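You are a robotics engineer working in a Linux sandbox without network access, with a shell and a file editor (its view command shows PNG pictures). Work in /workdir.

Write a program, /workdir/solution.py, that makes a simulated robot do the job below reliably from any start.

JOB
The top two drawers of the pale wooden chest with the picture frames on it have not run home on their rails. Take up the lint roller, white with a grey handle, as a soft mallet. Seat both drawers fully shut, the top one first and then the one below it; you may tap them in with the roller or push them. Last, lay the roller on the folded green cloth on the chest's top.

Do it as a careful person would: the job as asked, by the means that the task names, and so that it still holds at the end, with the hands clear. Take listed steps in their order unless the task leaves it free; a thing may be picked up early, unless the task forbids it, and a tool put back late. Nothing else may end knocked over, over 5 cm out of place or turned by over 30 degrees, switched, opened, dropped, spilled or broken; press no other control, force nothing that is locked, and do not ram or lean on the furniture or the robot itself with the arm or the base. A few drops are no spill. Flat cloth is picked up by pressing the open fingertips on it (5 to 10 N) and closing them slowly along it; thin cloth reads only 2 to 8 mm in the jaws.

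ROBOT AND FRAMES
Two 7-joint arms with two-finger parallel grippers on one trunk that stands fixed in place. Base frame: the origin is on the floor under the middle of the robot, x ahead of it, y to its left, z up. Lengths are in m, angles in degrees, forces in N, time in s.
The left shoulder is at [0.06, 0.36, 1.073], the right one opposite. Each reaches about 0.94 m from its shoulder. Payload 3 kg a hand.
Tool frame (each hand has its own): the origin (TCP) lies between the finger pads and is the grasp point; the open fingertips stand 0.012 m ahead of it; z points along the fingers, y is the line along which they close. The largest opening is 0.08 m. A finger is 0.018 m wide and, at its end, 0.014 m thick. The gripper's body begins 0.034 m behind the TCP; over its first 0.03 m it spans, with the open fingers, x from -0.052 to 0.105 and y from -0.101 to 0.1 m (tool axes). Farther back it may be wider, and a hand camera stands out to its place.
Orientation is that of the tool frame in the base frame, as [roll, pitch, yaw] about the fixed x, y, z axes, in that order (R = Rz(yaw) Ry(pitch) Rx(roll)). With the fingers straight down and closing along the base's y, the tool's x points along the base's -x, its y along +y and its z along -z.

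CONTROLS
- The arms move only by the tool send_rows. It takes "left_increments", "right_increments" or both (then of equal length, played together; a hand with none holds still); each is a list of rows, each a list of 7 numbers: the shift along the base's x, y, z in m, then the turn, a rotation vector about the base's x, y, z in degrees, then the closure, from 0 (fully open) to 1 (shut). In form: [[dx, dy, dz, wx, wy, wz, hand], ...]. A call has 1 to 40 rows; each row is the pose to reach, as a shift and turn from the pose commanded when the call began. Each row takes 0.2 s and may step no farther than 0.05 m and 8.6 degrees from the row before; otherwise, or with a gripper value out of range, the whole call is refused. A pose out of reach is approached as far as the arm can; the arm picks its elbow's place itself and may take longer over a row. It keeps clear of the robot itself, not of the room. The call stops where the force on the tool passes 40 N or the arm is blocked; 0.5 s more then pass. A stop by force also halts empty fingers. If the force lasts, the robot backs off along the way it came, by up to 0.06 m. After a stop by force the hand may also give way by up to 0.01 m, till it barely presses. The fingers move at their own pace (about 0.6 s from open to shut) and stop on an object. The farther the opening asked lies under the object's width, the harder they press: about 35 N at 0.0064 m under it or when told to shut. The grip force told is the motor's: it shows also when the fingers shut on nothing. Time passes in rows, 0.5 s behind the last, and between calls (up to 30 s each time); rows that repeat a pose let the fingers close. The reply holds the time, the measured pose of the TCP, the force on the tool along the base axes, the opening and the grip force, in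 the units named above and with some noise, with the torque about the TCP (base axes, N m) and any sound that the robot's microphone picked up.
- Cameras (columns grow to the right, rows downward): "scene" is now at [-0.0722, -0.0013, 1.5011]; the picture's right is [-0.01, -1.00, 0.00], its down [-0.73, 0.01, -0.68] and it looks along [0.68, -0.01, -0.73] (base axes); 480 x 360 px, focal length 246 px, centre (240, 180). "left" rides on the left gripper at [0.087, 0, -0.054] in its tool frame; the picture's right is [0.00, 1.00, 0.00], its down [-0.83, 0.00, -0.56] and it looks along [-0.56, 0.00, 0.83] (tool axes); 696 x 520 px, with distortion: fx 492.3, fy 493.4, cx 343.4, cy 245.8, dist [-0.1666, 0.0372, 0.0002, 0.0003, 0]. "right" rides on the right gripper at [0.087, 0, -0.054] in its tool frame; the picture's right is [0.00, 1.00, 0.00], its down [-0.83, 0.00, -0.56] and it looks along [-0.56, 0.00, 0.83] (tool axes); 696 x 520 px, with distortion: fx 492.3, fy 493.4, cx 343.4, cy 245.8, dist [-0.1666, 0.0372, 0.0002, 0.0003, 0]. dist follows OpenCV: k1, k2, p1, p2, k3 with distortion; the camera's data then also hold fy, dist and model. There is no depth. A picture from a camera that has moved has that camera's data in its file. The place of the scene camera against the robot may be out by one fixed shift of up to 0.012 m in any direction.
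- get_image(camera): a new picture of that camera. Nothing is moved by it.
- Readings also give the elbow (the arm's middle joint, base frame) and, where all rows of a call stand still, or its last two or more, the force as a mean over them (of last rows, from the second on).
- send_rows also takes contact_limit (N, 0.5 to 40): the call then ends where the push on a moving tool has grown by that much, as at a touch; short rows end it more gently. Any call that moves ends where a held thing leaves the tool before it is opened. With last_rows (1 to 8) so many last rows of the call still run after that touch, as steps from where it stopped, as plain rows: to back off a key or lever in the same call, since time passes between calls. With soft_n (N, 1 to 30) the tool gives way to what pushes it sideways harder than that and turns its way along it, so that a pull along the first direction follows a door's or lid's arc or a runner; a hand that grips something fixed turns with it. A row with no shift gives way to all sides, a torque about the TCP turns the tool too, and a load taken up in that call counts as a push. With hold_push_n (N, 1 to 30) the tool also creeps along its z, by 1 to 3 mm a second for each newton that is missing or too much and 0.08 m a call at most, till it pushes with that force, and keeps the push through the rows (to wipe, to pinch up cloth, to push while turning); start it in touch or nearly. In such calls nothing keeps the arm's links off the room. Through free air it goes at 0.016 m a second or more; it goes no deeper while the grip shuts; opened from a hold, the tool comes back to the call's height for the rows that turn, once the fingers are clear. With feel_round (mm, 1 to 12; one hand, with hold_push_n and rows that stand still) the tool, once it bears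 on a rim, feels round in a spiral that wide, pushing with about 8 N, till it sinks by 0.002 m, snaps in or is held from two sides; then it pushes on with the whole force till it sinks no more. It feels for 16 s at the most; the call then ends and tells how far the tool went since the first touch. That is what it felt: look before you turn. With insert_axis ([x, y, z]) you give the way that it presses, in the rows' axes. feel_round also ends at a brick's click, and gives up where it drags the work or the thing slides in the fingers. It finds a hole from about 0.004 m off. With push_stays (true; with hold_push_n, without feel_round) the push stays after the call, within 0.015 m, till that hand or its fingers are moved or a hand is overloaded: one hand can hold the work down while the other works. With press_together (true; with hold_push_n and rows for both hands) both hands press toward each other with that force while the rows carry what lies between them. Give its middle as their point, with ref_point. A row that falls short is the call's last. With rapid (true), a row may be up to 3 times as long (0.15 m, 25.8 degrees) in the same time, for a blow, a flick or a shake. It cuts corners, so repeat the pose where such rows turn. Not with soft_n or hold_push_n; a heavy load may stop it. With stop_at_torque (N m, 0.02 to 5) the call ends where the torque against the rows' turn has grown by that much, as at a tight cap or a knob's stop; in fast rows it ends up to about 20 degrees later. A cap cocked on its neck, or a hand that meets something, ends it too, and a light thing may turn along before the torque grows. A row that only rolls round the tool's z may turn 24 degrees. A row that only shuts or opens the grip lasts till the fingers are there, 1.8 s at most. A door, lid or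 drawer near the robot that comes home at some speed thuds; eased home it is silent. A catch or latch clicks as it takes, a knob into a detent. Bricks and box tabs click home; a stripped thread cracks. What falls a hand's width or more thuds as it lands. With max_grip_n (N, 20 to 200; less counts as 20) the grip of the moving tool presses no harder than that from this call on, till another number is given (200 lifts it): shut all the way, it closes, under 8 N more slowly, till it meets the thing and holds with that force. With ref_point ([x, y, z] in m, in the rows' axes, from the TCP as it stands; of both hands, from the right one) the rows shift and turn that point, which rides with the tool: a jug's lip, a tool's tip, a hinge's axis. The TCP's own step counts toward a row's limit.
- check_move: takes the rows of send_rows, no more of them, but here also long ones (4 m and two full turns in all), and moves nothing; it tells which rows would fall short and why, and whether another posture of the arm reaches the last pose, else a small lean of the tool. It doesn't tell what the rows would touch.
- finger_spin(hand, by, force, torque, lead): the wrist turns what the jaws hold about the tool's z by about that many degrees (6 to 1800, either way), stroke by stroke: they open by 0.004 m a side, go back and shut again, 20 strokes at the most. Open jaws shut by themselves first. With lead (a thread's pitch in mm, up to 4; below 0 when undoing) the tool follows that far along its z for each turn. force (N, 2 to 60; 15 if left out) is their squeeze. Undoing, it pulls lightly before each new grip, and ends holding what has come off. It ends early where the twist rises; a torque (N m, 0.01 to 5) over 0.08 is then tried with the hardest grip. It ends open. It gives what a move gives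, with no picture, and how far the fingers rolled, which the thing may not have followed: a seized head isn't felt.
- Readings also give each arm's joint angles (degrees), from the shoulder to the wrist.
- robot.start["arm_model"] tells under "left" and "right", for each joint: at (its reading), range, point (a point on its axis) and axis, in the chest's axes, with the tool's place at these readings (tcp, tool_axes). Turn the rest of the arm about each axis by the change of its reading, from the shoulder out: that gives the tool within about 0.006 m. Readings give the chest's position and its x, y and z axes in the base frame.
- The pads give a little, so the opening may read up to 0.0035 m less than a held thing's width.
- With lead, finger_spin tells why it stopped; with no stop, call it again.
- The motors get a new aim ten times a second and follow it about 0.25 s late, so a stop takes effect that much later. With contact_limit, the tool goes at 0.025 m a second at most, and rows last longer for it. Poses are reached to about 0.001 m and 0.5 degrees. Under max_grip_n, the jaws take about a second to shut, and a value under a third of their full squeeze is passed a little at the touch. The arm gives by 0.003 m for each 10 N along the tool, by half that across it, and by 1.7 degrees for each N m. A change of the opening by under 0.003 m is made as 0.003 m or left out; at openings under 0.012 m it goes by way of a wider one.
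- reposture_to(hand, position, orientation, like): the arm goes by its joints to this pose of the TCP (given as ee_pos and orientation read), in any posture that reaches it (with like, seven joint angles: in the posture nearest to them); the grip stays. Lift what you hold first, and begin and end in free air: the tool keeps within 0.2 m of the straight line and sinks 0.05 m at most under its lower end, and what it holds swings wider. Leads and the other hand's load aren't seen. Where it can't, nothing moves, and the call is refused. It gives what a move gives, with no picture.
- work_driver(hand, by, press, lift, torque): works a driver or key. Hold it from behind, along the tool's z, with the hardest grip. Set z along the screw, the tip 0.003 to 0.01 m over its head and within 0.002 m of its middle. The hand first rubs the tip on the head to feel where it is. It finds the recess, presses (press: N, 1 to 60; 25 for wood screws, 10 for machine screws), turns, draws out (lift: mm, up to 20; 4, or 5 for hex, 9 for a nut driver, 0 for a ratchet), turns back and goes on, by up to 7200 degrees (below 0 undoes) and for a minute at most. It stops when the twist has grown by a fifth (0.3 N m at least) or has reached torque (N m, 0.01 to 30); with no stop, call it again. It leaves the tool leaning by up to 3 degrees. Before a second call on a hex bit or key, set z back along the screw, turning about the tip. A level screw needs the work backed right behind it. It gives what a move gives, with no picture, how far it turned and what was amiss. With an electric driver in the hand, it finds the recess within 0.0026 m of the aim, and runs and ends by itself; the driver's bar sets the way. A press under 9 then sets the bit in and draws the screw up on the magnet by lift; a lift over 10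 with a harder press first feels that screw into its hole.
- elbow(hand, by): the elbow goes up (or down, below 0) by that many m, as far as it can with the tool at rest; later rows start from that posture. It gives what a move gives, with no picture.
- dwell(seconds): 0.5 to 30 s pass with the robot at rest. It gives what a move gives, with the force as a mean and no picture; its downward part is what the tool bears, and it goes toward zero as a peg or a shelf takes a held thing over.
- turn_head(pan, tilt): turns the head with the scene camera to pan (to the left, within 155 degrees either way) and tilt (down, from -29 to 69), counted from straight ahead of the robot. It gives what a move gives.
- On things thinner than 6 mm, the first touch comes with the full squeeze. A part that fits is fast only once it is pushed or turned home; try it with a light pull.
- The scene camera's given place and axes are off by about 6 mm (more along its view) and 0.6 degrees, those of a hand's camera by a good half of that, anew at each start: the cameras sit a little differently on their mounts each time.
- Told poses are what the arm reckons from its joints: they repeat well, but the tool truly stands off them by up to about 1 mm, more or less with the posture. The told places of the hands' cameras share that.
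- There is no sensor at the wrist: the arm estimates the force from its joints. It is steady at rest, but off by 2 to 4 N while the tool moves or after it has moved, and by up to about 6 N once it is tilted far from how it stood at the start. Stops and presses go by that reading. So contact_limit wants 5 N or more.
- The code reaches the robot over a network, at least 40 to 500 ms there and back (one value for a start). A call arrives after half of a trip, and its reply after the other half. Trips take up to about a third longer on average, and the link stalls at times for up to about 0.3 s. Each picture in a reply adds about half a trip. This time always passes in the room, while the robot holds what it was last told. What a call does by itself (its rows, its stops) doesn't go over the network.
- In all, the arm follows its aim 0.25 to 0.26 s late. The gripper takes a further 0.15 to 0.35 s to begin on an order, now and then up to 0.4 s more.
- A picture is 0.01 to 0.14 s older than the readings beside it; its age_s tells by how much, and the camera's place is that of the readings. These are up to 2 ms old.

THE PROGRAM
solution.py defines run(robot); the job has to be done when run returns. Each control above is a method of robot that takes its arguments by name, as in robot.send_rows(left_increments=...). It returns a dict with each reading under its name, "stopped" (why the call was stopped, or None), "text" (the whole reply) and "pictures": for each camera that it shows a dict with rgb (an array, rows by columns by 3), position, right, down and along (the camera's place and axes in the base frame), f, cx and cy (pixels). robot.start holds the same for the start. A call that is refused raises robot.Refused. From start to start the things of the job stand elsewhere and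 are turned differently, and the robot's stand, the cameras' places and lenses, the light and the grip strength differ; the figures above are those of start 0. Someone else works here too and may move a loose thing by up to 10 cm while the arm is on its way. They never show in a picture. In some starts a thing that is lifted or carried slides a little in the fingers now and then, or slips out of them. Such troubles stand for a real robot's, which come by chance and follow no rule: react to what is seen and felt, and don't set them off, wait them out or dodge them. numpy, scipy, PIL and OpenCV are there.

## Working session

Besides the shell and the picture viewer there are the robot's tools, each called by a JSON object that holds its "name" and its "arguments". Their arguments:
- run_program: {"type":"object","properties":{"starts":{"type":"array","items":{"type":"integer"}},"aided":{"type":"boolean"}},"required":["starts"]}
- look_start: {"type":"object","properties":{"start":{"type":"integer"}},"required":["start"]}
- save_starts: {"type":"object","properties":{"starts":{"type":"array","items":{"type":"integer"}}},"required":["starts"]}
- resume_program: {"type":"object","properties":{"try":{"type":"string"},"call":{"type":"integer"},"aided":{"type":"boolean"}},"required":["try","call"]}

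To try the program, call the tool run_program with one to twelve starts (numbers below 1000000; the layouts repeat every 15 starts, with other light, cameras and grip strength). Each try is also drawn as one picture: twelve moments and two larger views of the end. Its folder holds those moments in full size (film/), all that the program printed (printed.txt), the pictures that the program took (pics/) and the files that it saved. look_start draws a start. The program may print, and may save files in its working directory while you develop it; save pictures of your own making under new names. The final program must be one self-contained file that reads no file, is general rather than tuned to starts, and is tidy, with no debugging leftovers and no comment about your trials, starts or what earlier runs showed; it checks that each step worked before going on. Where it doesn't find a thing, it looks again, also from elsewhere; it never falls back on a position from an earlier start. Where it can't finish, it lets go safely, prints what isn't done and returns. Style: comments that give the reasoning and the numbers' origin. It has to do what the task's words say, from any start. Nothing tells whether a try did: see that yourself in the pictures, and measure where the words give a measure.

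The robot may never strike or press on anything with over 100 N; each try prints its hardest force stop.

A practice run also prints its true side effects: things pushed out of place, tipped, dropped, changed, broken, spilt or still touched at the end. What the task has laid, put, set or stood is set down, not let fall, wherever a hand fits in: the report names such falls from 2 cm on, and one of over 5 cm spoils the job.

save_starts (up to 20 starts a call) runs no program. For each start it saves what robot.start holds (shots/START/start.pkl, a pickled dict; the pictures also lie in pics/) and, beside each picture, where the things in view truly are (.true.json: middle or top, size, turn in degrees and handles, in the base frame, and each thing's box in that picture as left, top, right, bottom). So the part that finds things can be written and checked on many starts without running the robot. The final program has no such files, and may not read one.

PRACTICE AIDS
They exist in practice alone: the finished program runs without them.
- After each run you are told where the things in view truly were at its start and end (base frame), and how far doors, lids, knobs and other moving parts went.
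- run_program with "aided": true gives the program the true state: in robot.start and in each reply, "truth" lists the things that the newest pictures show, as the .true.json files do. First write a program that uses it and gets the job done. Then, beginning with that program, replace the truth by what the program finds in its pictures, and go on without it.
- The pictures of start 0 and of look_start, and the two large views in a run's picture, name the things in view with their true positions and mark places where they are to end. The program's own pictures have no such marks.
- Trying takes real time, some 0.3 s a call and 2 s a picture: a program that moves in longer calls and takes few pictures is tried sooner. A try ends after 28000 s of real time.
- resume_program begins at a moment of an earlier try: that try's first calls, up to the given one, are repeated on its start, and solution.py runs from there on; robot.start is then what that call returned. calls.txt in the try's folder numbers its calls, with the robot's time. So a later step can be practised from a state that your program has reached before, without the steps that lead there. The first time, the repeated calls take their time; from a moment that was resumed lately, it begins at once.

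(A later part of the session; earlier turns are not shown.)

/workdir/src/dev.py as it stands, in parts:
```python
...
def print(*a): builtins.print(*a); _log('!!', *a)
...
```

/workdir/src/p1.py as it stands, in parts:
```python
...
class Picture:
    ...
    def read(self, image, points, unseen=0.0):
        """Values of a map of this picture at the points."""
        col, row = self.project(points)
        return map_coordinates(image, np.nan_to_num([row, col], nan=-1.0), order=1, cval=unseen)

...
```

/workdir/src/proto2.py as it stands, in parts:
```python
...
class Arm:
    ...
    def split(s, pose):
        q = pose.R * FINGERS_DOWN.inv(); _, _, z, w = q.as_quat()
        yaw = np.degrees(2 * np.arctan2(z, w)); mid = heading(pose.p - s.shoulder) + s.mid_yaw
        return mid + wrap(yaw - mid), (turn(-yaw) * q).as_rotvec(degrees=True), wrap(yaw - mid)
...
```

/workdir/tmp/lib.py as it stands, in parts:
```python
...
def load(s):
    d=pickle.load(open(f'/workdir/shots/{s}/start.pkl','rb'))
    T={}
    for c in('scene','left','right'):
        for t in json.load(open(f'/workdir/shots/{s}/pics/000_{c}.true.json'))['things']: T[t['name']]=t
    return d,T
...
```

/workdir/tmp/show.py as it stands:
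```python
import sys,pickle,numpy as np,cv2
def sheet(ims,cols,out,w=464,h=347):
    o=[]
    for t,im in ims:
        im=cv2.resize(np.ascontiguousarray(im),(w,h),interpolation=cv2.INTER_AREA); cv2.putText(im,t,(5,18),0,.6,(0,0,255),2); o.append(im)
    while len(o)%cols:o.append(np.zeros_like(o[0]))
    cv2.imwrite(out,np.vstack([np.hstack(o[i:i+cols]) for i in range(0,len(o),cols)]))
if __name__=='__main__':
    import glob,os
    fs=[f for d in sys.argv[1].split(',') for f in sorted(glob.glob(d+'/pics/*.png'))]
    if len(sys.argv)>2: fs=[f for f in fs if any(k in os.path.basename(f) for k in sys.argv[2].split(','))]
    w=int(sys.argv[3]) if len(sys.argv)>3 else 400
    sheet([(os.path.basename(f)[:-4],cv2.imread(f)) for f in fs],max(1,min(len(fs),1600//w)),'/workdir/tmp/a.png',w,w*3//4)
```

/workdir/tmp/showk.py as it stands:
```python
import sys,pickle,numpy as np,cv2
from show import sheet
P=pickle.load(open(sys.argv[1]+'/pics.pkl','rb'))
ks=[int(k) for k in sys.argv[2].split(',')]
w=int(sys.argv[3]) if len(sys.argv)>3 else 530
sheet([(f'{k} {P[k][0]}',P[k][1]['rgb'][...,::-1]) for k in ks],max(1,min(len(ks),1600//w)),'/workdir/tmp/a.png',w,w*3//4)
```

{"name": "run_program", "arguments": {"starts": [31,32,33,34,35,36,37,38,40,41,42,43]}}

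```text
start 31: the program ran to its end; ended at 142 s after 76 calls; force stops 0; side effects: none; picture: runs/011_start31/film.png
truly, at the start (base frame, m): lint roller middle [0.658, -0.008, 1.046], turned 45.0 degrees; top chest drawer middle [0.833, 0.089, 0.944], slid to 0.05 (shut 0.0, open 0.36); fourth chest drawer middle [0.829, 0.093, 0.784], slid to 0.05 (shut 0.0, open 0.36); folded cleaning cloth middle [0.745, -0.138, 1.03], turned -30.0 degrees; photo frame middle [0.861, 0.061, 1.109], turned -93.0 degrees; colouring pencil middle [0.746, 0.08, 0.931], turned -136.0 degrees
truly, at the end (base frame, m): lint roller middle [0.731, -0.146, 1.066], turned 14.0 degrees; top chest drawer middle [0.868, 0.054, 0.944], slid to -0.0 (shut 0.0, open 0.36); fourth chest drawer middle [0.864, 0.058, 0.784], slid to -0.0 (shut 0.0, open 0.36); folded cleaning cloth middle [0.745, -0.14, 1.03], turned -30.0 degrees; photo frame middle [0.861, 0.061, 1.109], turned -93.0 degrees
truly, parts that move: top chest drawer slides from 0 (shut) to 360 (open) mm: 50 at the start, -0 to 50 on the way, -0 at the end; fourth chest drawer slides from 0 (shut) to 360 (open) mm: 50 at the start, -0 to 50 on the way, -0 at the end; third chest drawer slides from 0 (shut) to 360 (open) mm: 0 at the start, 0 to 0 on the way, 0 at the end
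Setback: the roller is not where it was seen.
Setback: the roller had pivoted too far in the fingers.
Both drawers are shut and the roller lies on the cloth.

start 32: the program ran to its end; ended at 94 s after 45 calls; force stops 0; side effects: none; picture: runs/011_start32/film.png
truly, at the start (base frame, m): lint roller middle [0.622, -0.196, 1.046], turned 153.0 degrees; top chest drawer middle [0.762, 0.018, 0.944], slid to 0.05 (shut 0.0, open 0.36); fourth chest drawer middle [0.758, 0.023, 0.784], slid to 0.05 (shut 0.0, open 0.36); folded cleaning cloth middle [0.837, -0.337, 1.03], turned 64.0 degrees; photo frame middle [0.838, -0.058, 1.109], turned -93.0 degrees; colouring pencil middle [0.732, 0.082, 0.931], turned -136.0 degrees; photo frame middle [0.972, 0.132, 1.109], turned -83.0 degrees; colouring pencil middle [0.753, 0.094, 0.931], turned -134.0 degrees; colouring pencil middle [0.803, 0.137, 0.931], turned -134.0 degrees; colouring pencil middle [0.828, 0.172, 0.931], turned -136.0 degrees; colouring pencil middle [0.817, 0.153, 0.931], turned -136.0 degrees; colouring pencil middle [0.839, 0.19, 0.931], turned -136.0 degrees; colouring pencil middle [0.779, 0.1, 0.931], turned -134.0 degrees; colouring pencil middle [0.801, 0.111, 0.931], turned -134.0 degrees
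truly, at the end (base frame, m): lint roller middle [0.792, -0.344, 1.066], turned 14.0 degrees; top chest drawer middle [0.798, -0.017, 0.944], slid to -0.0 (shut 0.0, open 0.36); fourth chest drawer middle [0.793, -0.013, 0.784], slid to -0.0 (shut 0.0, open 0.36); folded cleaning cloth middle [0.837, -0.337, 1.03], turned 64.0 degrees; window handle middle [0.71, -0.54, 1.5], turned to 0.0 degrees (shut 0.0, open 90.0); photo frame middle [0.838, -0.058, 1.109], turned -93.0 degrees
truly, parts that move: top chest drawer slides from 0 (shut) to 360 (open) mm: 50 at the start, -0 to 50 on the way, -0 at the end; fourth chest drawer slides from 0 (shut) to 360 (open) mm: 50 at the start, -0 to 50 on the way, -0 at the end; window handle turns from 0 (shut) to 90 (open) degrees: 0 at the start, 0 to 0 on the way, 0 at the end; third chest drawer slides from 0 (shut) to 360 (open) mm: 0 at the start, 0 to 0 on the way, 0 at the end
Both drawers are shut and the roller lies on the cloth.

start 33: the program ran to its end; ended at 115 s after 55 calls; force stops 0; side effects: none; picture: runs/011_start33/film.png
truly, at the start (base frame, m): lint roller middle [0.576, 0.004, 1.046], turned 45.0 degrees; top chest drawer middle [0.762, 0.089, 0.944], slid to 0.05 (shut 0.0, open 0.36); fourth chest drawer middle [0.758, 0.093, 0.784], slid to 0.05 (shut 0.0, open 0.36); folded cleaning cloth middle [0.785, -0.205, 1.03], turned -24.0 degrees; photo frame middle [0.778, 0.073, 1.109], turned -93.0 degrees
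truly, at the end (base frame, m): lint roller middle [0.768, -0.203, 1.066], turned 0.0 degrees; top chest drawer middle [0.798, 0.054, 0.944], slid to -0.0 (shut 0.0, open 0.36); fourth chest drawer middle [0.793, 0.058, 0.784], slid to -0.0 (shut 0.0, open 0.36); folded cleaning cloth middle [0.785, -0.205, 1.03], turned -24.0 degrees; photo frame middle [0.778, 0.073, 1.109], turned -93.0 degrees
truly, parts that move: top chest drawer slides from 0 (shut) to 360 (open) mm: 50 at the start, -0 to 50 on the way, -0 at the end; fourth chest drawer slides from 0 (shut) to 360 (open) mm: 50 at the start, -0 to 50 on the way, -0 at the end; third chest drawer slides from 0 (shut) to 360 (open) mm: 0 at the start, 0 to 0 on the way, 0 at the end
Setback: the roller is not where it was seen.
Both drawers are shut and the roller lies on the cloth.

start 34: the program ran to its end; ended at 89 s after 45 calls; force stops 0; side effects: none; picture: runs/011_start34/film.png
truly, at the start (base frame, m): lint roller middle [0.623, -0.04, 1.046], turned -9.0 degrees; top chest drawer middle [0.762, 0.089, 0.944], slid to 0.05 (shut 0.0, open 0.36); fourth chest drawer middle [0.758, 0.093, 0.784], slid to 0.05 (shut 0.0, open 0.36); folded cleaning cloth middle [0.849, -0.235, 1.03], turned -121.0 degrees; photo frame middle [0.779, 0.072, 1.109], turned -93.0 degrees; photo frame middle [0.914, 0.261, 1.109], turned -83.0 degrees; colouring pencil middle [0.732, 0.152, 0.931], turned -136.0 degrees; colouring pencil middle [0.688, 0.098, 0.931], turned -135.0 degrees; colouring pencil middle [0.753, 0.165, 0.931], turned -134.0 degrees; colouring pencil middle [0.709, 0.111, 0.931], turned -135.0 degrees; colouring pencil middle [0.728, 0.121, 0.931], turned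 -134.0 degrees; colouring pencil middle [0.675, 0.08, 0.931], turned -136.0 degrees; colouring pencil middle [0.779, 0.171, 0.931], turned -134.0 degrees; colouring pencil middle [0.803, 0.208, 0.931], turned -134.0 degrees; colouring pencil middle [0.801, 0.182, 0.931], turned -134.0 degrees; colouring pencil middle [0.817, 0.224, 0.931], turned -136.0 degrees
truly, at the end (base frame, m): lint roller middle [0.825, -0.24, 1.066], turned 14.0 degrees; top chest drawer middle [0.798, 0.054, 0.944], slid to -0.0 (shut 0.0, open 0.36); fourth chest drawer middle [0.793, 0.058, 0.784], slid to -0.0 (shut 0.0, open 0.36); folded cleaning cloth middle [0.849, -0.235, 1.03], turned -121.0 degrees; window handle middle [0.71, -0.47, 1.5], turned to 0.0 degrees (shut 0.0, open 90.0); photo frame middle [0.779, 0.072, 1.109], turned -93.0 degrees
truly, parts that move: top chest drawer slides from 0 (shut) to 360 (open) mm: 50 at the start, -0 to 50 on the way, -0 at the end; fourth chest drawer slides from 0 (shut) to 360 (open) mm: 50 at the start, -0 to 50 on the way, -0 at the end; window handle turns from 0 (shut) to 90 (open) degrees: 0 at the start, 0 to 0 on the way, 0 at the end; third chest drawer slides from 0 (shut) to 360 (open) mm: 0 at the start, 0 to 0 on the way, 0 at the end
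Both drawers are shut and the roller lies on the cloth.

start 35: the program ran to its end; ended at 102 s after 45 calls; force stops 0; side effects: none; picture: runs/011_start35/film.png
truly, at the start (base frame, m): lint roller middle [0.571, 0.009, 1.046], turned 45.0 degrees; top chest drawer middle [0.762, 0.089, 0.944], slid to 0.05 (shut 0.0, open 0.36); fourth chest drawer middle [0.758, 0.094, 0.784], slid to 0.05 (shut 0.0, open 0.36); folded cleaning cloth middle [0.81, -0.21, 1.03], turned -138.0 degrees; photo frame middle [0.774, 0.078, 1.109], turned -93.0 degrees
truly, at the end (base frame, m): lint roller middle [0.791, -0.212, 1.066], turned 0.0 degrees; top chest drawer middle [0.798, 0.054, 0.944], slid to -0.0 (shut 0.0, open 0.36); fourth chest drawer middle [0.793, 0.058, 0.784], slid to -0.0 (shut 0.0, open 0.36); folded cleaning cloth middle [0.81, -0.21, 1.03], turned -138.0 degrees; photo frame middle [0.774, 0.078, 1.109], turned -93.0 degrees
truly, parts that move: top chest drawer slides from 0 (shut) to 360 (open) mm: 50 at the start, -0 to 50 on the way, -0 at the end; fourth chest drawer slides from 0 (shut) to 360 (open) mm: 50 at the start, -0 to 50 on the way, -0 at the end; third chest drawer slides from 0 (shut) to 360 (open) mm: 0 at the start, 0 to 0 on the way, 0 at the end
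Both drawers are shut and the roller lies on the cloth.

start 36: the program ran to its end; ended at 133 s after 62 calls; force stops 0; side effects: none; picture: runs/011_start36/film.png
truly, at the start (base frame, m): lint roller middle [0.667, -0.052, 1.046], turned -100.0 degrees; top chest drawer middle [0.833, 0.089, 0.944], slid to 0.05 (shut 0.0, open 0.36); fourth chest drawer middle [0.829, 0.093, 0.784], slid to 0.05 (shut 0.0, open 0.36); folded cleaning cloth middle [0.87, -0.233, 1.03], turned -147.0 degrees
truly, at the end (base frame, m): lint roller middle [0.862, -0.236, 1.066], turned 0.0 degrees; top chest drawer middle [0.868, 0.054, 0.944], slid to -0.0 (shut 0.0, open 0.36); fourth chest drawer middle [0.864, 0.058, 0.784], slid to -0.0 (shut 0.0, open 0.36); folded cleaning cloth middle [0.87, -0.233, 1.03], turned -147.0 degrees; photo frame middle [0.907, 0.015, 1.109], turned -93.0 degrees
truly, parts that move: top chest drawer slides from 0 (shut) to 360 (open) mm: 50 at the start, -0 to 50 on the way, -0 at the end; fourth chest drawer slides from 0 (shut) to 360 (open) mm: 50 at the start, -0 to 50 on the way, -0 at the end; window handle turns from 0 (shut) to 90 (open) degrees: 0 at the start, 0 to 0 on the way, 0 at the end; third chest drawer slides from 0 (shut) to 360 (open) mm: 0 at the start, 0 to 0 on the way, 0 at the end
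Both drawers are shut and the roller lies on the cloth.

start 37: the program ran to its end; ended at 148 s after 72 calls; force stops 0; side effects: none; picture: runs/011_start37/film.png
truly, at the start (base frame, m): lint roller middle [0.705, -0.073, 1.046], turned -149.0 degrees; top chest drawer middle [0.833, 0.089, 0.944], slid to 0.05 (shut 0.0, open 0.36); fourth chest drawer middle [0.829, 0.094, 0.784], slid to 0.05 (shut 0.0, open 0.36); folded cleaning cloth middle [0.883, -0.178, 1.03], turned -8.0 degrees; photo frame middle [0.844, 0.078, 1.109], turned -93.0 degrees; colouring pencil middle [0.746, 0.08, 0.931], turned -136.0 degrees; pinned note middle [0.767, -0.288, 0.867], its own corners [[0.713, -0.271, 0.86], [0.788, -0.325, 0.823], [0.81, -0.323, 0.891], [0.741, -0.254, 0.912]], 39% lying open; pinned note middle [0.641, -0.158, 0.815], its own corners [[0.542, -0.093, 0.698], [0.721, -0.254, 0.701], [0.725, -0.238, 0.939], [0.555, -0.068, 0.931]], 10% lying open; colouring pencil middle [0.759, 0.099, 0.931], turned -135.0 degrees
truly, at the end (base frame, m): lint roller middle [0.865, -0.179, 1.066], turned 0.0 degrees; top chest drawer middle [0.868, 0.054, 0.944], slid to -0.0 (shut 0.0, open 0.36); fourth chest drawer middle [0.864, 0.058, 0.784], slid to -0.0 (shut 0.0, open 0.36); folded cleaning cloth middle [0.883, -0.179, 1.03], turned -8.0 degrees; photo frame middle [0.844, 0.078, 1.109], turned -93.0 degrees
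truly, parts that move: top chest drawer slides from 0 (shut) to 360 (open) mm: 50 at the start, -0 to 50 on the way, -0 at the end; fourth chest drawer slides from 0 (shut) to 360 (open) mm: 50 at the start, -0 to 50 on the way, -0 at the end; third chest drawer slides from 0 (shut) to 360 (open) mm: 0 at the start, 0 to 0 on the way, 0 at the end
Setback: the roller is not where it was seen.
Both drawers are shut and the roller lies on the cloth.

start 38: the program ran to its end; ended at 154 s after 83 calls; force stops 0; side effects: none; picture: runs/011_start38/film.png
truly, at the start (base frame, m): lint roller middle [0.66, -0.112, 1.046], turned -143.0 degrees; top chest drawer middle [0.833, 0.018, 0.944], slid to 0.05 (shut 0.0, open 0.36); fourth chest drawer middle [0.829, 0.023, 0.784], slid to 0.05 (shut 0.0, open 0.36); folded cleaning cloth middle [0.8, -0.255, 1.03], turned 123.0 degrees; photo frame middle [0.919, -0.068, 1.109], turned -93.0 degrees; colouring pencil middle [0.746, 0.009, 0.931], turned -136.0 degrees; pinned note middle [0.767, -0.359, 0.867], its own corners [[0.713, -0.342, 0.86], [0.788, -0.396, 0.823], [0.81, -0.394, 0.891], [0.741, -0.325, 0.912]], 39% lying open
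truly, at the end (base frame, m): lint roller middle [0.785, -0.257, 1.066], turned -15.0 degrees; top chest drawer middle [0.868, -0.017, 0.944], slid to -0.0 (shut 0.0, open 0.36); fourth chest drawer middle [0.864, -0.013, 0.784], slid to -0.0 (shut 0.0, open 0.36); folded cleaning cloth middle [0.8, -0.255, 1.03], turned 123.0 degrees; photo frame middle [0.919, -0.068, 1.109], turned -93.0 degrees
truly, parts that move: top chest drawer slides from 0 (shut) to 360 (open) mm: 50 at the start, -0 to 50 on the way, -0 at the end; fourth chest drawer slides from 0 (shut) to 360 (open) mm: 50 at the start, -0 to 50 on the way, -0 at the end; third chest drawer slides from 0 (shut) to 360 (open) mm: 0 at the start, 0 to 0 on the way, 0 at the end
Setback: the roller is not where it was seen.
Both drawers are shut and the roller lies on the cloth.

start 40: the program ran to its end; ended at 128 s after 59 calls; force stops 0; side effects: none; picture: runs/011_start40/film.png
truly, at the start (base frame, m): lint roller middle [0.652, -0.072, 1.046], turned 45.0 degrees; top chest drawer middle [0.833, 0.019, 0.944], slid to 0.05 (shut 0.0, open 0.36); fourth chest drawer middle [0.829, 0.023, 0.784], slid to 0.05 (shut 0.0, open 0.36); folded cleaning cloth middle [0.765, -0.23, 1.03], turned -29.0 degrees; photo frame middle [0.854, -0.003, 1.109], turned -93.0 degrees; pinned note middle [0.767, -0.358, 0.867], its own corners [[0.713, -0.341, 0.86], [0.788, -0.396, 0.823], [0.81, -0.394, 0.891], [0.741, -0.325, 0.912]], 39% lying open; colouring pencil middle [0.746, 0.009, 0.931], turned -136.0 degrees; pinned note middle [0.641, -0.228, 0.815], its own corners [[0.542, -0.164, 0.698], [0.721, -0.324, 0.701], [0.725, -0.308, 0.939], [0.555, -0.139, 0.931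]], 10% lying open
truly, at the end (base frame, m): lint roller middle [0.752, -0.241, 1.066], turned 15.0 degrees; top chest drawer middle [0.868, -0.017, 0.944], slid to -0.0 (shut 0.0, open 0.36); fourth chest drawer middle [0.864, -0.012, 0.784], slid to -0.0 (shut 0.0, open 0.36); folded cleaning cloth middle [0.765, -0.23, 1.03], turned -29.0 degrees; photo frame middle [0.854, -0.003, 1.109], turned -93.0 degrees
truly, parts that move: top chest drawer slides from 0 (shut) to 360 (open) mm: 50 at the start, -0 to 50 on the way, -0 at the end; fourth chest drawer slides from 0 (shut) to 360 (open) mm: 50 at the start, -0 to 50 on the way, -0 at the end; third chest drawer slides from 0 (shut) to 360 (open) mm: 0 at the start, 0 to 0 on the way, 0 at the end
Setback: the roller is not where it was seen.
Both drawers are shut and the roller lies on the cloth.

start 41: the program ran to its end; ended at 91 s after 45 calls; force stops 0; side effects: none; picture: runs/011_start41/film.png
truly, at the start (base frame, m): lint roller middle [0.657, -0.063, 1.046], turned 56.0 degrees; top chest drawer middle [0.762, 0.018, 0.944], slid to 0.05 (shut 0.0, open 0.36); fourth chest drawer middle [0.758, 0.023, 0.784], slid to 0.05 (shut 0.0, open 0.36); folded cleaning cloth middle [0.78, -0.257, 1.03], turned -45.0 degrees; photo frame middle [0.848, -0.067, 1.109], turned -93.0 degrees
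truly, at the end (base frame, m): lint roller middle [0.763, -0.259, 1.066], turned 0.0 degrees; top chest drawer middle [0.798, -0.017, 0.944], slid to -0.0 (shut 0.0, open 0.36); fourth chest drawer middle [0.793, -0.013, 0.784], slid to -0.0 (shut 0.0, open 0.36); folded cleaning cloth middle [0.78, -0.257, 1.03], turned -45.0 degrees; window handle middle [0.71, -0.54, 1.5], turned to 0.0 degrees (shut 0.0, open 90.0); photo frame middle [0.848, -0.067, 1.109], turned -93.0 degrees
truly, parts that move: top chest drawer slides from 0 (shut) to 360 (open) mm: 50 at the start, -0 to 50 on the way, -0 at the end; fourth chest drawer slides from 0 (shut) to 360 (open) mm: 50 at the start, -0 to 50 on the way, -0 at the end; window handle turns from 0 (shut) to 90 (open) degrees: 0 at the start, 0 to 0 on the way, 0 at the end; third chest drawer slides from 0 (shut) to 360 (open) mm: 0 at the start, 0 to 0 on the way, 0 at the end
Both drawers are shut and the roller lies on the cloth.

start 42: the program ran to its end; ended at 117 s after 56 calls; force stops 0; side effects: none; picture: runs/011_start42/film.png
truly, at the start (base frame, m): lint roller middle [0.629, -0.088, 1.046], turned 146.0 degrees; top chest drawer middle [0.762, 0.018, 0.944], slid to 0.05 (shut 0.0, open 0.36); fourth chest drawer middle [0.758, 0.023, 0.784], slid to 0.05 (shut 0.0, open 0.36); folded cleaning cloth middle [0.819, -0.337, 1.03], turned 57.0 degrees; photo frame middle [0.849, -0.069, 1.109], turned -93.0 degrees; colouring pencil middle [0.675, 0.009, 0.931], turned -136.0 degrees; colouring pencil middle [0.688, 0.028, 0.931], turned -135.0 degrees; pinned note middle [0.696, -0.359, 0.867], its own corners [[0.643, -0.342, 0.86], [0.717, -0.396, 0.823], [0.739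, -0.394, 0.891], [0.67, -0.325, 0.912]], 39% lying open; pinned note middle [0.57, -0.229, 0.815], its own corners [[0.472, -0.164, 0.698], [0.65, -0.325, 0.701], [0.654, -0.309, 0.939], [0.484, -0.139, 0.931]], 10% lying open; colouring pencil middle [0.709, 0.04, 0.931], turned -135.0 degrees
truly, at the end (base frame, m): lint roller middle [0.798, -0.333, 1.066], turned 14.0 degrees; top chest drawer middle [0.798, -0.017, 0.944], slid to -0.0 (shut 0.0, open 0.36); fourth chest drawer middle [0.793, -0.013, 0.784], slid to -0.0 (shut 0.0, open 0.36); folded cleaning cloth middle [0.819, -0.337, 1.03], turned 57.0 degrees; window handle middle [0.71, -0.54, 1.5], turned to 0.0 degrees (shut 0.0, open 90.0); photo frame middle [0.849, -0.069, 1.109], turned -93.0 degrees
truly, parts that move: top chest drawer slides from 0 (shut) to 360 (open) mm: 50 at the start, -0 to 50 on the way, -0 at the end; fourth chest drawer slides from 0 (shut) to 360 (open) mm: 50 at the start, -0 to 50 on the way, -0 at the end; window handle turns from 0 (shut) to 90 (open) degrees: 0 at the start, 0 to 0 on the way, 0 at the end; third chest drawer slides from 0 (shut) to 360 (open) mm: 0 at the start, 0 to 0 on the way, 0 at the end
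Setback: the hand met something on its way down to the roller.
Both drawers are shut and the roller lies on the cloth.

start 43: the program ran to its end; ended at 108 s after 45 calls; force stops 0; side effects: none; picture: runs/011_start43/film.png
truly, at the start (base frame, m): lint roller middle [0.42, -0.564, 1.046], turned 95.0 degrees; top chest drawer middle [0.652, -0.526, 0.944], slid to 0.05 (shut 0.0, open 0.36); fourth chest drawer middle [0.652, -0.52, 0.784], slid to 0.05 (shut 0.0, open 0.36); folded cleaning cloth middle [0.448, -0.822, 1.03], turned 43.0 degrees; photo frame middle [0.62, -0.594, 1.109], turned -138.0 degrees
truly, at the end (base frame, m): lint roller middle [0.405, -0.79, 1.066], turned -45.0 degrees; top chest drawer middle [0.652, -0.576, 0.944], slid to -0.0 (shut 0.0, open 0.36); fourth chest drawer middle [0.652, -0.57, 0.784], slid to -0.0 (shut 0.0, open 0.36); folded cleaning cloth middle [0.448, -0.822, 1.03], turned 43.0 degrees; photo frame middle [0.62, -0.594, 1.109], turned -138.0 degrees
truly, parts that move: top chest drawer slides from 0 (shut) to 360 (open) mm: 50 at the start, -0 to 50 on the way, -0 at the end; fourth chest drawer slides from 0 (shut) to 360 (open) mm: 50 at the start, -0 to 50 on the way, -0 at the end; third chest drawer slides from 0 (shut) to 360 (open) mm: 0 at the start, 0 to 0 on the way, 0 at the end
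Both drawers are shut and the roller lies on the cloth.
```

```bash
cd /workdir && cat > tmp/summ.py <<'EOF'
import sys,glob,re
for d in sorted(glob.glob(f'/workdir/runs/{sys.argv[1]}_start*'), key=lambda d:int(d.split('start')[-1])):
    L=open(d+'/log.txt').read().split('\n'); o=[]; rot=0; q7=-999
    for l in L:
        if m:=re.search(r' r t.* q7 (\S+) rot (\d+)',l):
            q7=max(q7,float(m[1]))
            if 'stopped' not in l: rot=max(rot,int(m[2]))
        if m:=re.search(r'plan_grasp -> \[\((\d+), (-?\d+)\), (-?\d+)',l): o.append(f'G({m[1]},{m[2]},{m[3]})')
        elif m:=re.search(r'fit_roller.*\), (\S+)\]',l): o.append(f'r{float(m[1]):.2f}')
        elif m:=re.search(r'fit_droop -> \[(\S+), (\S+)\]',l): o.append(f'D{float(m[1]):.0f}/{float(m[2]):.2f}')
        elif m:=re.search(r'drawer_out (\w+) -> (\S+)',l):
            if float(m[2])<.03: o.append(f'{m[1][0]}{float(m[2])*1000:.0f}')
        elif m:=re.search(r'n\d+ (3\d)\.0 p.*gap (\S+)',l): o.append(f"P{m[1]}{'s'+re.search(r'row (\d+)',l)[1] if 'stopped' in l else '-'}/{float(m[2])*1000:.0f}")
        elif m:=re.search(r'n\d+ (6|16|24)\.0 p \[\S+ \S+ (\S+)\]',l): o.append(f"S{m[1]}{'s' if 'stopped' in l else '-'}{(float(m[2])-1.0665)*1000:+.0f}")
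        elif '!! Setback' in l: o.append('!'+l[12:40].replace(' ','_'))
    print(d.split('start')[-1], f'rot{rot} q{q7:.0f}', ' '.join(o))
EOF
python3 tmp/summ.py 011; grep -B12 -A28 'put_back' runs/011_start31/log.txt | cut -c1-170
```

```text
31 rot1 q105 r0.69 G(0,0,0) r0.23 !the_roller_is_not_where_it_w r0.67 G(0,0,0) r0.72 r0.45 D28/0.44 S6s-23 !the_roller_had_pivoted_too_f r0.69 G(0,0,0) r0.73 r0.44 D20/0.42 P30s14/24 D23/0.45 t0 P30s15/24 D24/0.45 s0 S6s+1 r0.73 t0 s1
32 rot1 q103 r0.79 G(0,0,0) r0.68 r0.70 D8/0.44 P30s21/23 D9/0.43 t1 P30s21/23 D10/0.44 s1 S6s+1 r0.74 t0 s1
33 rot1 q95 r0.75 G(0,0,0) r0.02 !the_roller_is_not_where_it_w r0.78 G(0,0,0) r0.64 r0.34 D1/0.45 P30s15/22 D1/0.43 t1 P30s20/21 D2/0.43 s3 S6s-2 r0.68 t1 s3
34 rot1 q113 r0.75 G(0,0,0) r0.82 r0.69 D16/0.35 P30s26/23 D20/0.37 t-1 P30s26/23 D19/0.38 s-3 S6s+3 r0.70 t-1 s-3
35 rot1 q101 r0.70 G(0,0,0) r0.70 r0.38 D3/0.32 P30s24/23 D3/0.31 t0 P30s24/23 D3/0.32 s-2 S6s-3 r0.60 t0 s-2
36 rot1 q101 r0.79 G(180,0,0) r0.83 r0.65 S6s-22 r0.81 G(0,0,0) r0.76 r0.67 D5/0.37 P30s17/24 D5/0.37 t0 P30s17/24 D6/0.36 s-1 S6s-7 r0.73 t0 s-2
37 rot1 q95 r0.82 G(180,0,0) r0.00 !the_roller_is_not_where_it_w r0.82 G(180,-10,0) r0.87 r0.57 S6s-16 r0.78 G(0,0,-16) r0.60 r0.40 D5/0.33 P30s25/23 D6/0.34 t0 P30s25/23 D6/0.35 s-2 S6s-12 r0.71 t0 s-2
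38 rot1 q102 r0.81 G(180,0,0) r0.85 r0.50 S6s-23 r0.80 G(0,0,0) r0.02 !the_roller_is_not_where_it_w r0.64 G(0,-10,0) r0.59 r0.41 D9/0.47 P30s9/18 D13/0.46 t-1 P30s9/18 D11/0.45 s2 S6s+5 r0.56 t0 s1
40 rot1 q93 r0.65 G(0,0,0) r0.66 r0.10 !the_roller_is_not_where_it_w r0.73 G(0,0,0) r0.50 r0.35 D-2/0.46 P30s19/18 D3/0.47 t0 P30s21/18 D1/0.48 s-1 S6s+10 S16-+8 S24-+8 r0.59 t0 s0
41 rot1 q97 r0.78 G(0,0,0) r0.75 r0.56 D1/0.39 P30s26/23 D-1/0.39 t0 P30s26/23 D5/0.39 s-1 S6s-1 r0.68 t0 s-1
42 rot1 q97 r0.78 G(0,0,0) r0.70 !the_hand_met_something_on_it r0.78 G(0,0,0) r0.78 r0.64 D-3/0.41 P30s21/24 D0/0.43 t0 P30s21/24 D-1/0.43 s0 S6s-2 r0.67 t-1 s0
43 rot1 q109 r0.76 G(0,0,0) r0.77 r0.44 D1/0.43 P30s21/23 D2/0.42 t-1 P30s21/23 D1/0.41 s-2 S6s+0 r0.72 t-1 s-2
     pic 11 right
   fit_roller -> [P([0.716, 0.014, 1.046],45), 0.7209] 0.1s
     r t42.1 n24 8.0 p [0.6999, -0.0021, 1.046] e [1, 0, 0] F [-1.6, 0.2, 2.6] gap 0.052 q7 -12.5 rot 0 elb [0.29, -0.25, 1.28] 
     pic 12 right
   fit_roller -> [P([0.715, 0.015, 1.046],45), 0.4466] 0.1s
     r t44.2 n6  p [0.7007, -0.0018, 1.0454] e [1, 0, -1] F [-1.3, 0.3, 0.3] gap 0.0244 q7 -12.4 rot 0 elb [0.29, -0.25, 1.28] 
     r t46.8 n10  p [0.6993, -0.0026, 1.1351] e [0, -1, 0] F [-1.4, 0.2, -2.6] gap 0.0244 q7 -13.1 rot 0 elb [0.29, -0.25, 1.27] 
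> inspect
     r t49.6 n11  p [0.4716, 0.1871, 1.15] e [0, 0, 0] F [-0.5, -0.6, -1.7] gap 0.0244 q7 12.3 rot 0 elb [0.2, -0.21, 1.32] 
     r t51.5 n6  p [0.4706, 0.188, 0.9857] e [-1, 1, 1] F [-0.9, 0.0, -1.8] gap 0.0244 q7 13.5 rot 0 elb [0.22, -0.2, 1.31] 
     pic 13 left
   fit_droop -> [28.3495, 0.4395] 0.2s
> put_back
> withdraw
     r t53.9 n7  p [0.4715, 0.1869, 1.1495] e [0, 0, 0] F [0.3, -1.3, -2.1] gap 0.0244 q7 11.8 rot 0 elb [0.2, -0.21, 1.33] 
     r t56.7 n11  p [0.7012, -0.001, 1.1357] e [1, 1, 0] F [-0.2, 0.9, -0.4] gap 0.0244 q7 -20.8 rot 0 elb [0.22, -0.29, 1.35] 
> set_down
     r t62.8 n36 6.0 p [0.7001, -0.0024, 1.0433] e [-1, -1, 23] F [-0.5, -0.6, 1.5] gap 0.0242 q7 -22.6 rot 0 elb [0.24, -0.28, 1.33] stopped in row 28 (right hand): the 
     r t65.0 n6  p [0.7006, -0.0022, 1.0431] e [1, 0, 0] F [-0.9, -0.8, 0.5] gap 0.0522 q7 -22.5 rot 0 elb [0.24, -0.28, 1.33] 
!! Setback: the roller had pivoted too far in the fingers.
> survey
> withdraw
     r t68.0 n12  p [0.6131, -0.0509, 1.2405] e [0, 0, 0] F [-0.3, 0.0, 0.6] gap 0.0522 q7 -22.9 rot 0 elb [0.12, -0.33, 1.39] 
     r t70.0 n6  p [0.6247, -0.1636, 1.3575] e [0, 0, -1] F [-0.9, 0.3, -1.3] gap 0.08 q7 1.6 rot 0 elb [0.22, -0.31, 1.35] 
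     pic 14 right
     pic 15 left
     pic 16 scene
   find_cloth -> S(0.748,-0.139,59.2) 0.1s
   fit_roller -> [P([0.723, 0.014, 1.046],46), 0.6863] 0.1s
   find_frames -> {blue:S(0.823,0.059,256.1), pink:S(0.973,0.241,273.3), beige:S(1.019,0.001,257.7)} 1.2s
     pic 17 left
> take
   layings [0, 0] 354 1.21
   layings [0, 10] 355 1.21
   layings [0, -10] 341 1.68
   plan_grasp -> [(0, 0), 0, [P([0.619, -0.051, 1.24],-134), P([0.707, -0.003, 1.136],-134), P([0.707, -0.003, 1.046],-134)]] 2.6s
     r t78.0 n11  p [0.7059, -0.0024, 1.137] e [-1, 0, 1] F [-0.2, 0.1, -0.5] gap 0.052 q7 -13.5 rot 0 elb [0.3, -0.24, 1.26] 
     pic 18 right
   fit_roller -> [P([0.725, 0.016, 1.046],46), 0.7256] 0.1s
     r t83.7 n24 8.0 p [0.7091, -0.0007, 1.0441] e [0, 0, -1] F [-0.6, -0.6, 0.7] gap 0.052 q7 -13.1 rot 0 elb [0.3, -0.25, 1.27] 
     pic 19 right
```

```bash
cd /workdir && grep -A14 '> lay' runs/011_start40/log.txt | cut -c1-170; cd tmp; python3 showk.py ../runs/011_start40 $(python3 -c "
import pickle
P=pickle.load(open('../runs/011_start40/pics.pkl','rb')); n=len(P); print(','.join(map(str,[7,8,12,13,n-5,n-4])))") 400
```

```text
> lay
> withdraw
     r t102.4 n7  p [0.4472, 0.1092, 1.1495] e [0, 0, 0] F [0.2, -0.7, -3.4] gap 0.0182 q7 7.8 rot 0 elb [0.15, -0.27, 1.37] 
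     r t104.3 n5  p [0.5256, -0.011, 1.1503] e [0, 0, 0] F [-0.5, 0.1, -2.6] gap 0.0182 q7 -7.6 rot 0 elb [0.14, -0.3, 1.38] 
   layings [0, 1.4502] 346 1.21
     r t109.6 n16  p [0.732, -0.2456, 1.14] e [0, 0, 1] F [0.2, -2.2, -2.0] gap 0.0182 q7 -4.7 rot 0 elb [0.25, -0.33, 1.33] 
> set_down
     r t114.0 n32 6.0 p [0.7313, -0.2463, 1.0762] e [0, 0, 35] F [-0.8, -3.1, -4.3] gap 0.0182 q7 -4.1 rot 0 elb [0.26, -0.33, 1.33] stopped in row 17 (right hand): the f
     r t115.7 n4 16.0 p [0.7319, -0.2466, 1.0745] e [0, -1, 8] F [-2.1, -2.4, 9.5] gap 0.0182 q7 -4.6 rot 1 elb [0.26, -0.33, 1.33] 
     r t116.7 n1 24.0 p [0.7319, -0.2466, 1.0745] e [0, -1, 8] F [-2.1, -2.5, 9.6] gap 0.0182 q7 -4.6 rot 1 elb [0.26, -0.33, 1.33] 
     r t118.8 n6  p [0.7318, -0.247, 1.0746] e [0, 0, 0] F [0.4, -2.0, -1.7] gap 0.0521 q7 -4.6 rot 0 elb [0.25, -0.33, 1.33] 
> survey
> withdraw
     r t122.1 n12  p [0.6336, -0.2637, 1.24] e [0, 0, 0] F [1.8, -1.5, -1.3] gap 0.0521 q7 -5.5 rot 0 elb [0.16, -0.34, 1.38] 
     r t124.6 n5  p [0.5944, -0.2265, 1.3585] e [-1, 0, 0] F [0.0, -1.4, -0.8] gap 0.0801 q7 0.1 rot 0 elb [0.17, -0.34, 1.38] 
```

View /workdir/tmp/a.png

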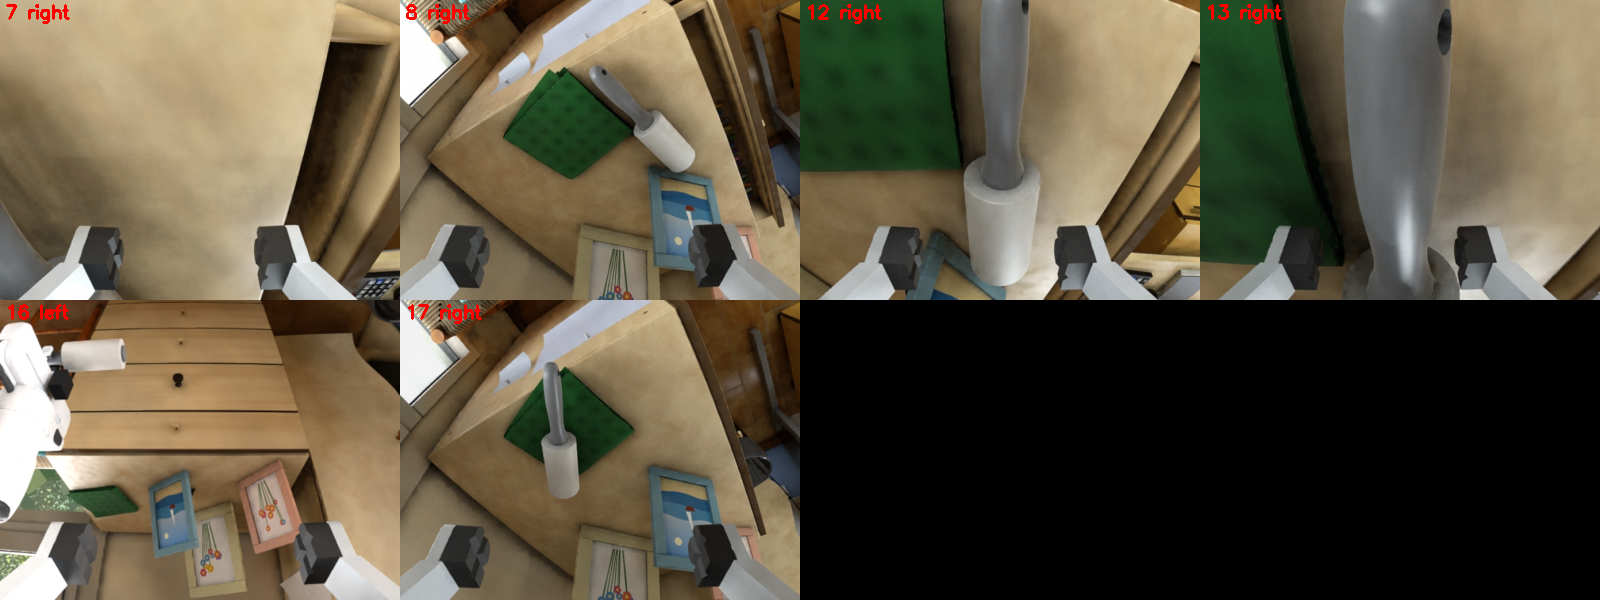

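```bash
cd /workdir; ls; cat build.sh; wc -l src/*.py; cat src/p0.py
```

```text
build.sh
pics
runs
shots
solution.py
src
start0
tmp
#!/bin/sh
cd /workdir
if [ "$1" = dev ]; then cat src/p0.py src/p1.py src/p2.py src/dev.py > solution.py; else cat src/p0.py src/p1.py src/p2.py > solution.py; fi
python3 -c "import solution" && wc -l solution.py; rm -rf __pycache__
   45 src/dev.py
  121 src/p0.py
   91 src/p0_old.py
  356 src/p1.py
  186 src/p1_old.py
  522 src/p2.py
  429 src/p2_v1.py
  156 src/proto2.py
 1906 total
"""Shut the chest's top two drawers with the lint roller, then lay it on the green cloth.

The arm nearer to the cloth takes the roller by the waist of its handle and pushes each
drawer home with the end of the roller's head. The other arm only holds its camera where
it sees the drawer fronts. Everything is found anew in the pictures by fitting models of
the things; only their sizes and colours are known beforehand.

Units are m, degrees and N. The chest's frame has its origin on the floor under the middle
of the top's front edge, x along that edge, y out of the front and z up. The roller's frame
has its origin in the roller's middle and x toward its head.
"""
from functools import cache, cached_property
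from itertools import product
from typing import NamedTuple

import cv2
import numpy as np
from scipy.ndimage import gaussian_filter, map_coordinates
from scipy.optimize import minimize
from scipy.spatial.transform import Rotation
from scipy.special import softmax

UP = np.array([0.0, 0.0, 1.0])

# Sizes of the things, measured in hand camera pictures projected onto their faces.
TOP, BOARD = 1.02, 0.0165               # height of the chest's top, thickness of its boards
HALF_WIDTH, DEPTH = 0.30, 0.49          # of the top; the wall stands right behind it
FACE = 0.017                            # a shut drawer's face stands this far before the top
DRAWERS = {"top": (0.900, 1.012), "second": (0.707, 0.893)}   # a front's lower and upper edge
LOWER_GAPS = (0.506, 0.307)             # heights of the gaps between the other drawers
CLOTH_SIDE, CLOTH_TOP = 0.155, TOP + 0.021
FRAME_LEAN = 15.0                       # the picture frames lean back by this much
# Each frame's width, height along its front, depth with its prop, and width of its border.
FRAMES = {"blue": (0.135, 0.178, 0.089, 0.019), "pink": (0.135, 0.178, 0.089, 0.019),
          "beige": (0.19, 0.243, 0.098, 0.028)}
HALF_LENGTH, HEAD_RADIUS = 0.1085, 0.0255   # the roller
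HEAD = np.array([0.059, 0.0, 0.0])      # the middle of its head
WAIST = -0.023                          # the handle's thinnest place: a grip there stays put
HANDLE_HEIGHT = 0.022                   # the handle is oval, and wider than high
# The roller's half width along its x: the handle from its tip on, then the head.
PROFILE = [(-HALF_LENGTH, 0.002), (-0.105, 0.008), (-0.1, 0.0115), (-0.09, 0.014),
           (-0.075, 0.015), (-0.06, 0.0147), (-0.04, 0.012), (WAIST, 0.0112), (-0.01, 0.0125),
           (0.0, 0.0143), (0.009, 0.015),
           *((x, HEAD_RADIUS) for x in np.linspace(0.009, HALF_LENGTH, 8))]


# --------------------------------------------------------------------------- geometry

def turn(yaw):
    return Rotation.from_euler("z", yaw, degrees=True)


def tilt(roll, pitch):
    """A roll about x, then x raised by pitch."""
    return Rotation.from_euler("xy", [roll, -pitch], degrees=True)


def heading(v):
    return np.degrees(np.arctan2(v[1], v[0]))


def wrap(angle):
    return (angle + 180.0) % 360.0 - 180.0


def unit(v):
    return v / np.linalg.norm(v)


def block(x, y, z, step):
    """Points that fill a box, at most step apart; each axis is a range or a single value."""
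    axes = [np.linspace(np.min(a), np.max(a), int(np.ceil(np.ptp(a) / step)) + 1) for a in (x, y, z)]
    return np.stack(np.meshgrid(*axes), axis=-1).reshape(-1, 3)


class Pose(NamedTuple):
    p: np.ndarray
    R: Rotation

    @property
    def yaw(self):
        return heading(self.R.apply([1.0, 0.0, 0.0]))

    def at(self, points):
        return self.R.apply(points) + self.p

    def moved(self, shift):
        return Pose(self.p + shift, self.R)

    def inverse(self):
        return Pose(-self.R.inv().apply(self.p), self.R.inv())


class Spot(NamedTuple):
    """Where a level thing stands: its frame's origin on the floor and its turn."""
    x: float
    y: float
    yaw: float

    def pose(self, height=0.0):
        return Pose(np.array([self.x, self.y, height]), turn(self.yaw))

    def at(self, points):
        return self.pose().at(points)

    def local(self, points):
        return self.pose().inverse().at(points)

    def shifted(self, x, y, yaw):
        return Spot(*self.at([x, y, 0.0])[:2], self.yaw + yaw)


def climb(score, start, steps):
    """The local best of score near start, and its value; steps are the first strides."""
    start, steps = np.array(start, float), np.array(steps, float)
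    simplex = np.vstack([np.zeros(len(start)), np.eye(len(start))])
    best = minimize(lambda k: -score(start + k * steps), simplex[0], method="Nelder-Mead",
                    options={"initial_simplex": simplex, "xatol": 0.03, "fatol": np.inf})
    return start + best.x * steps, -best.fun
```

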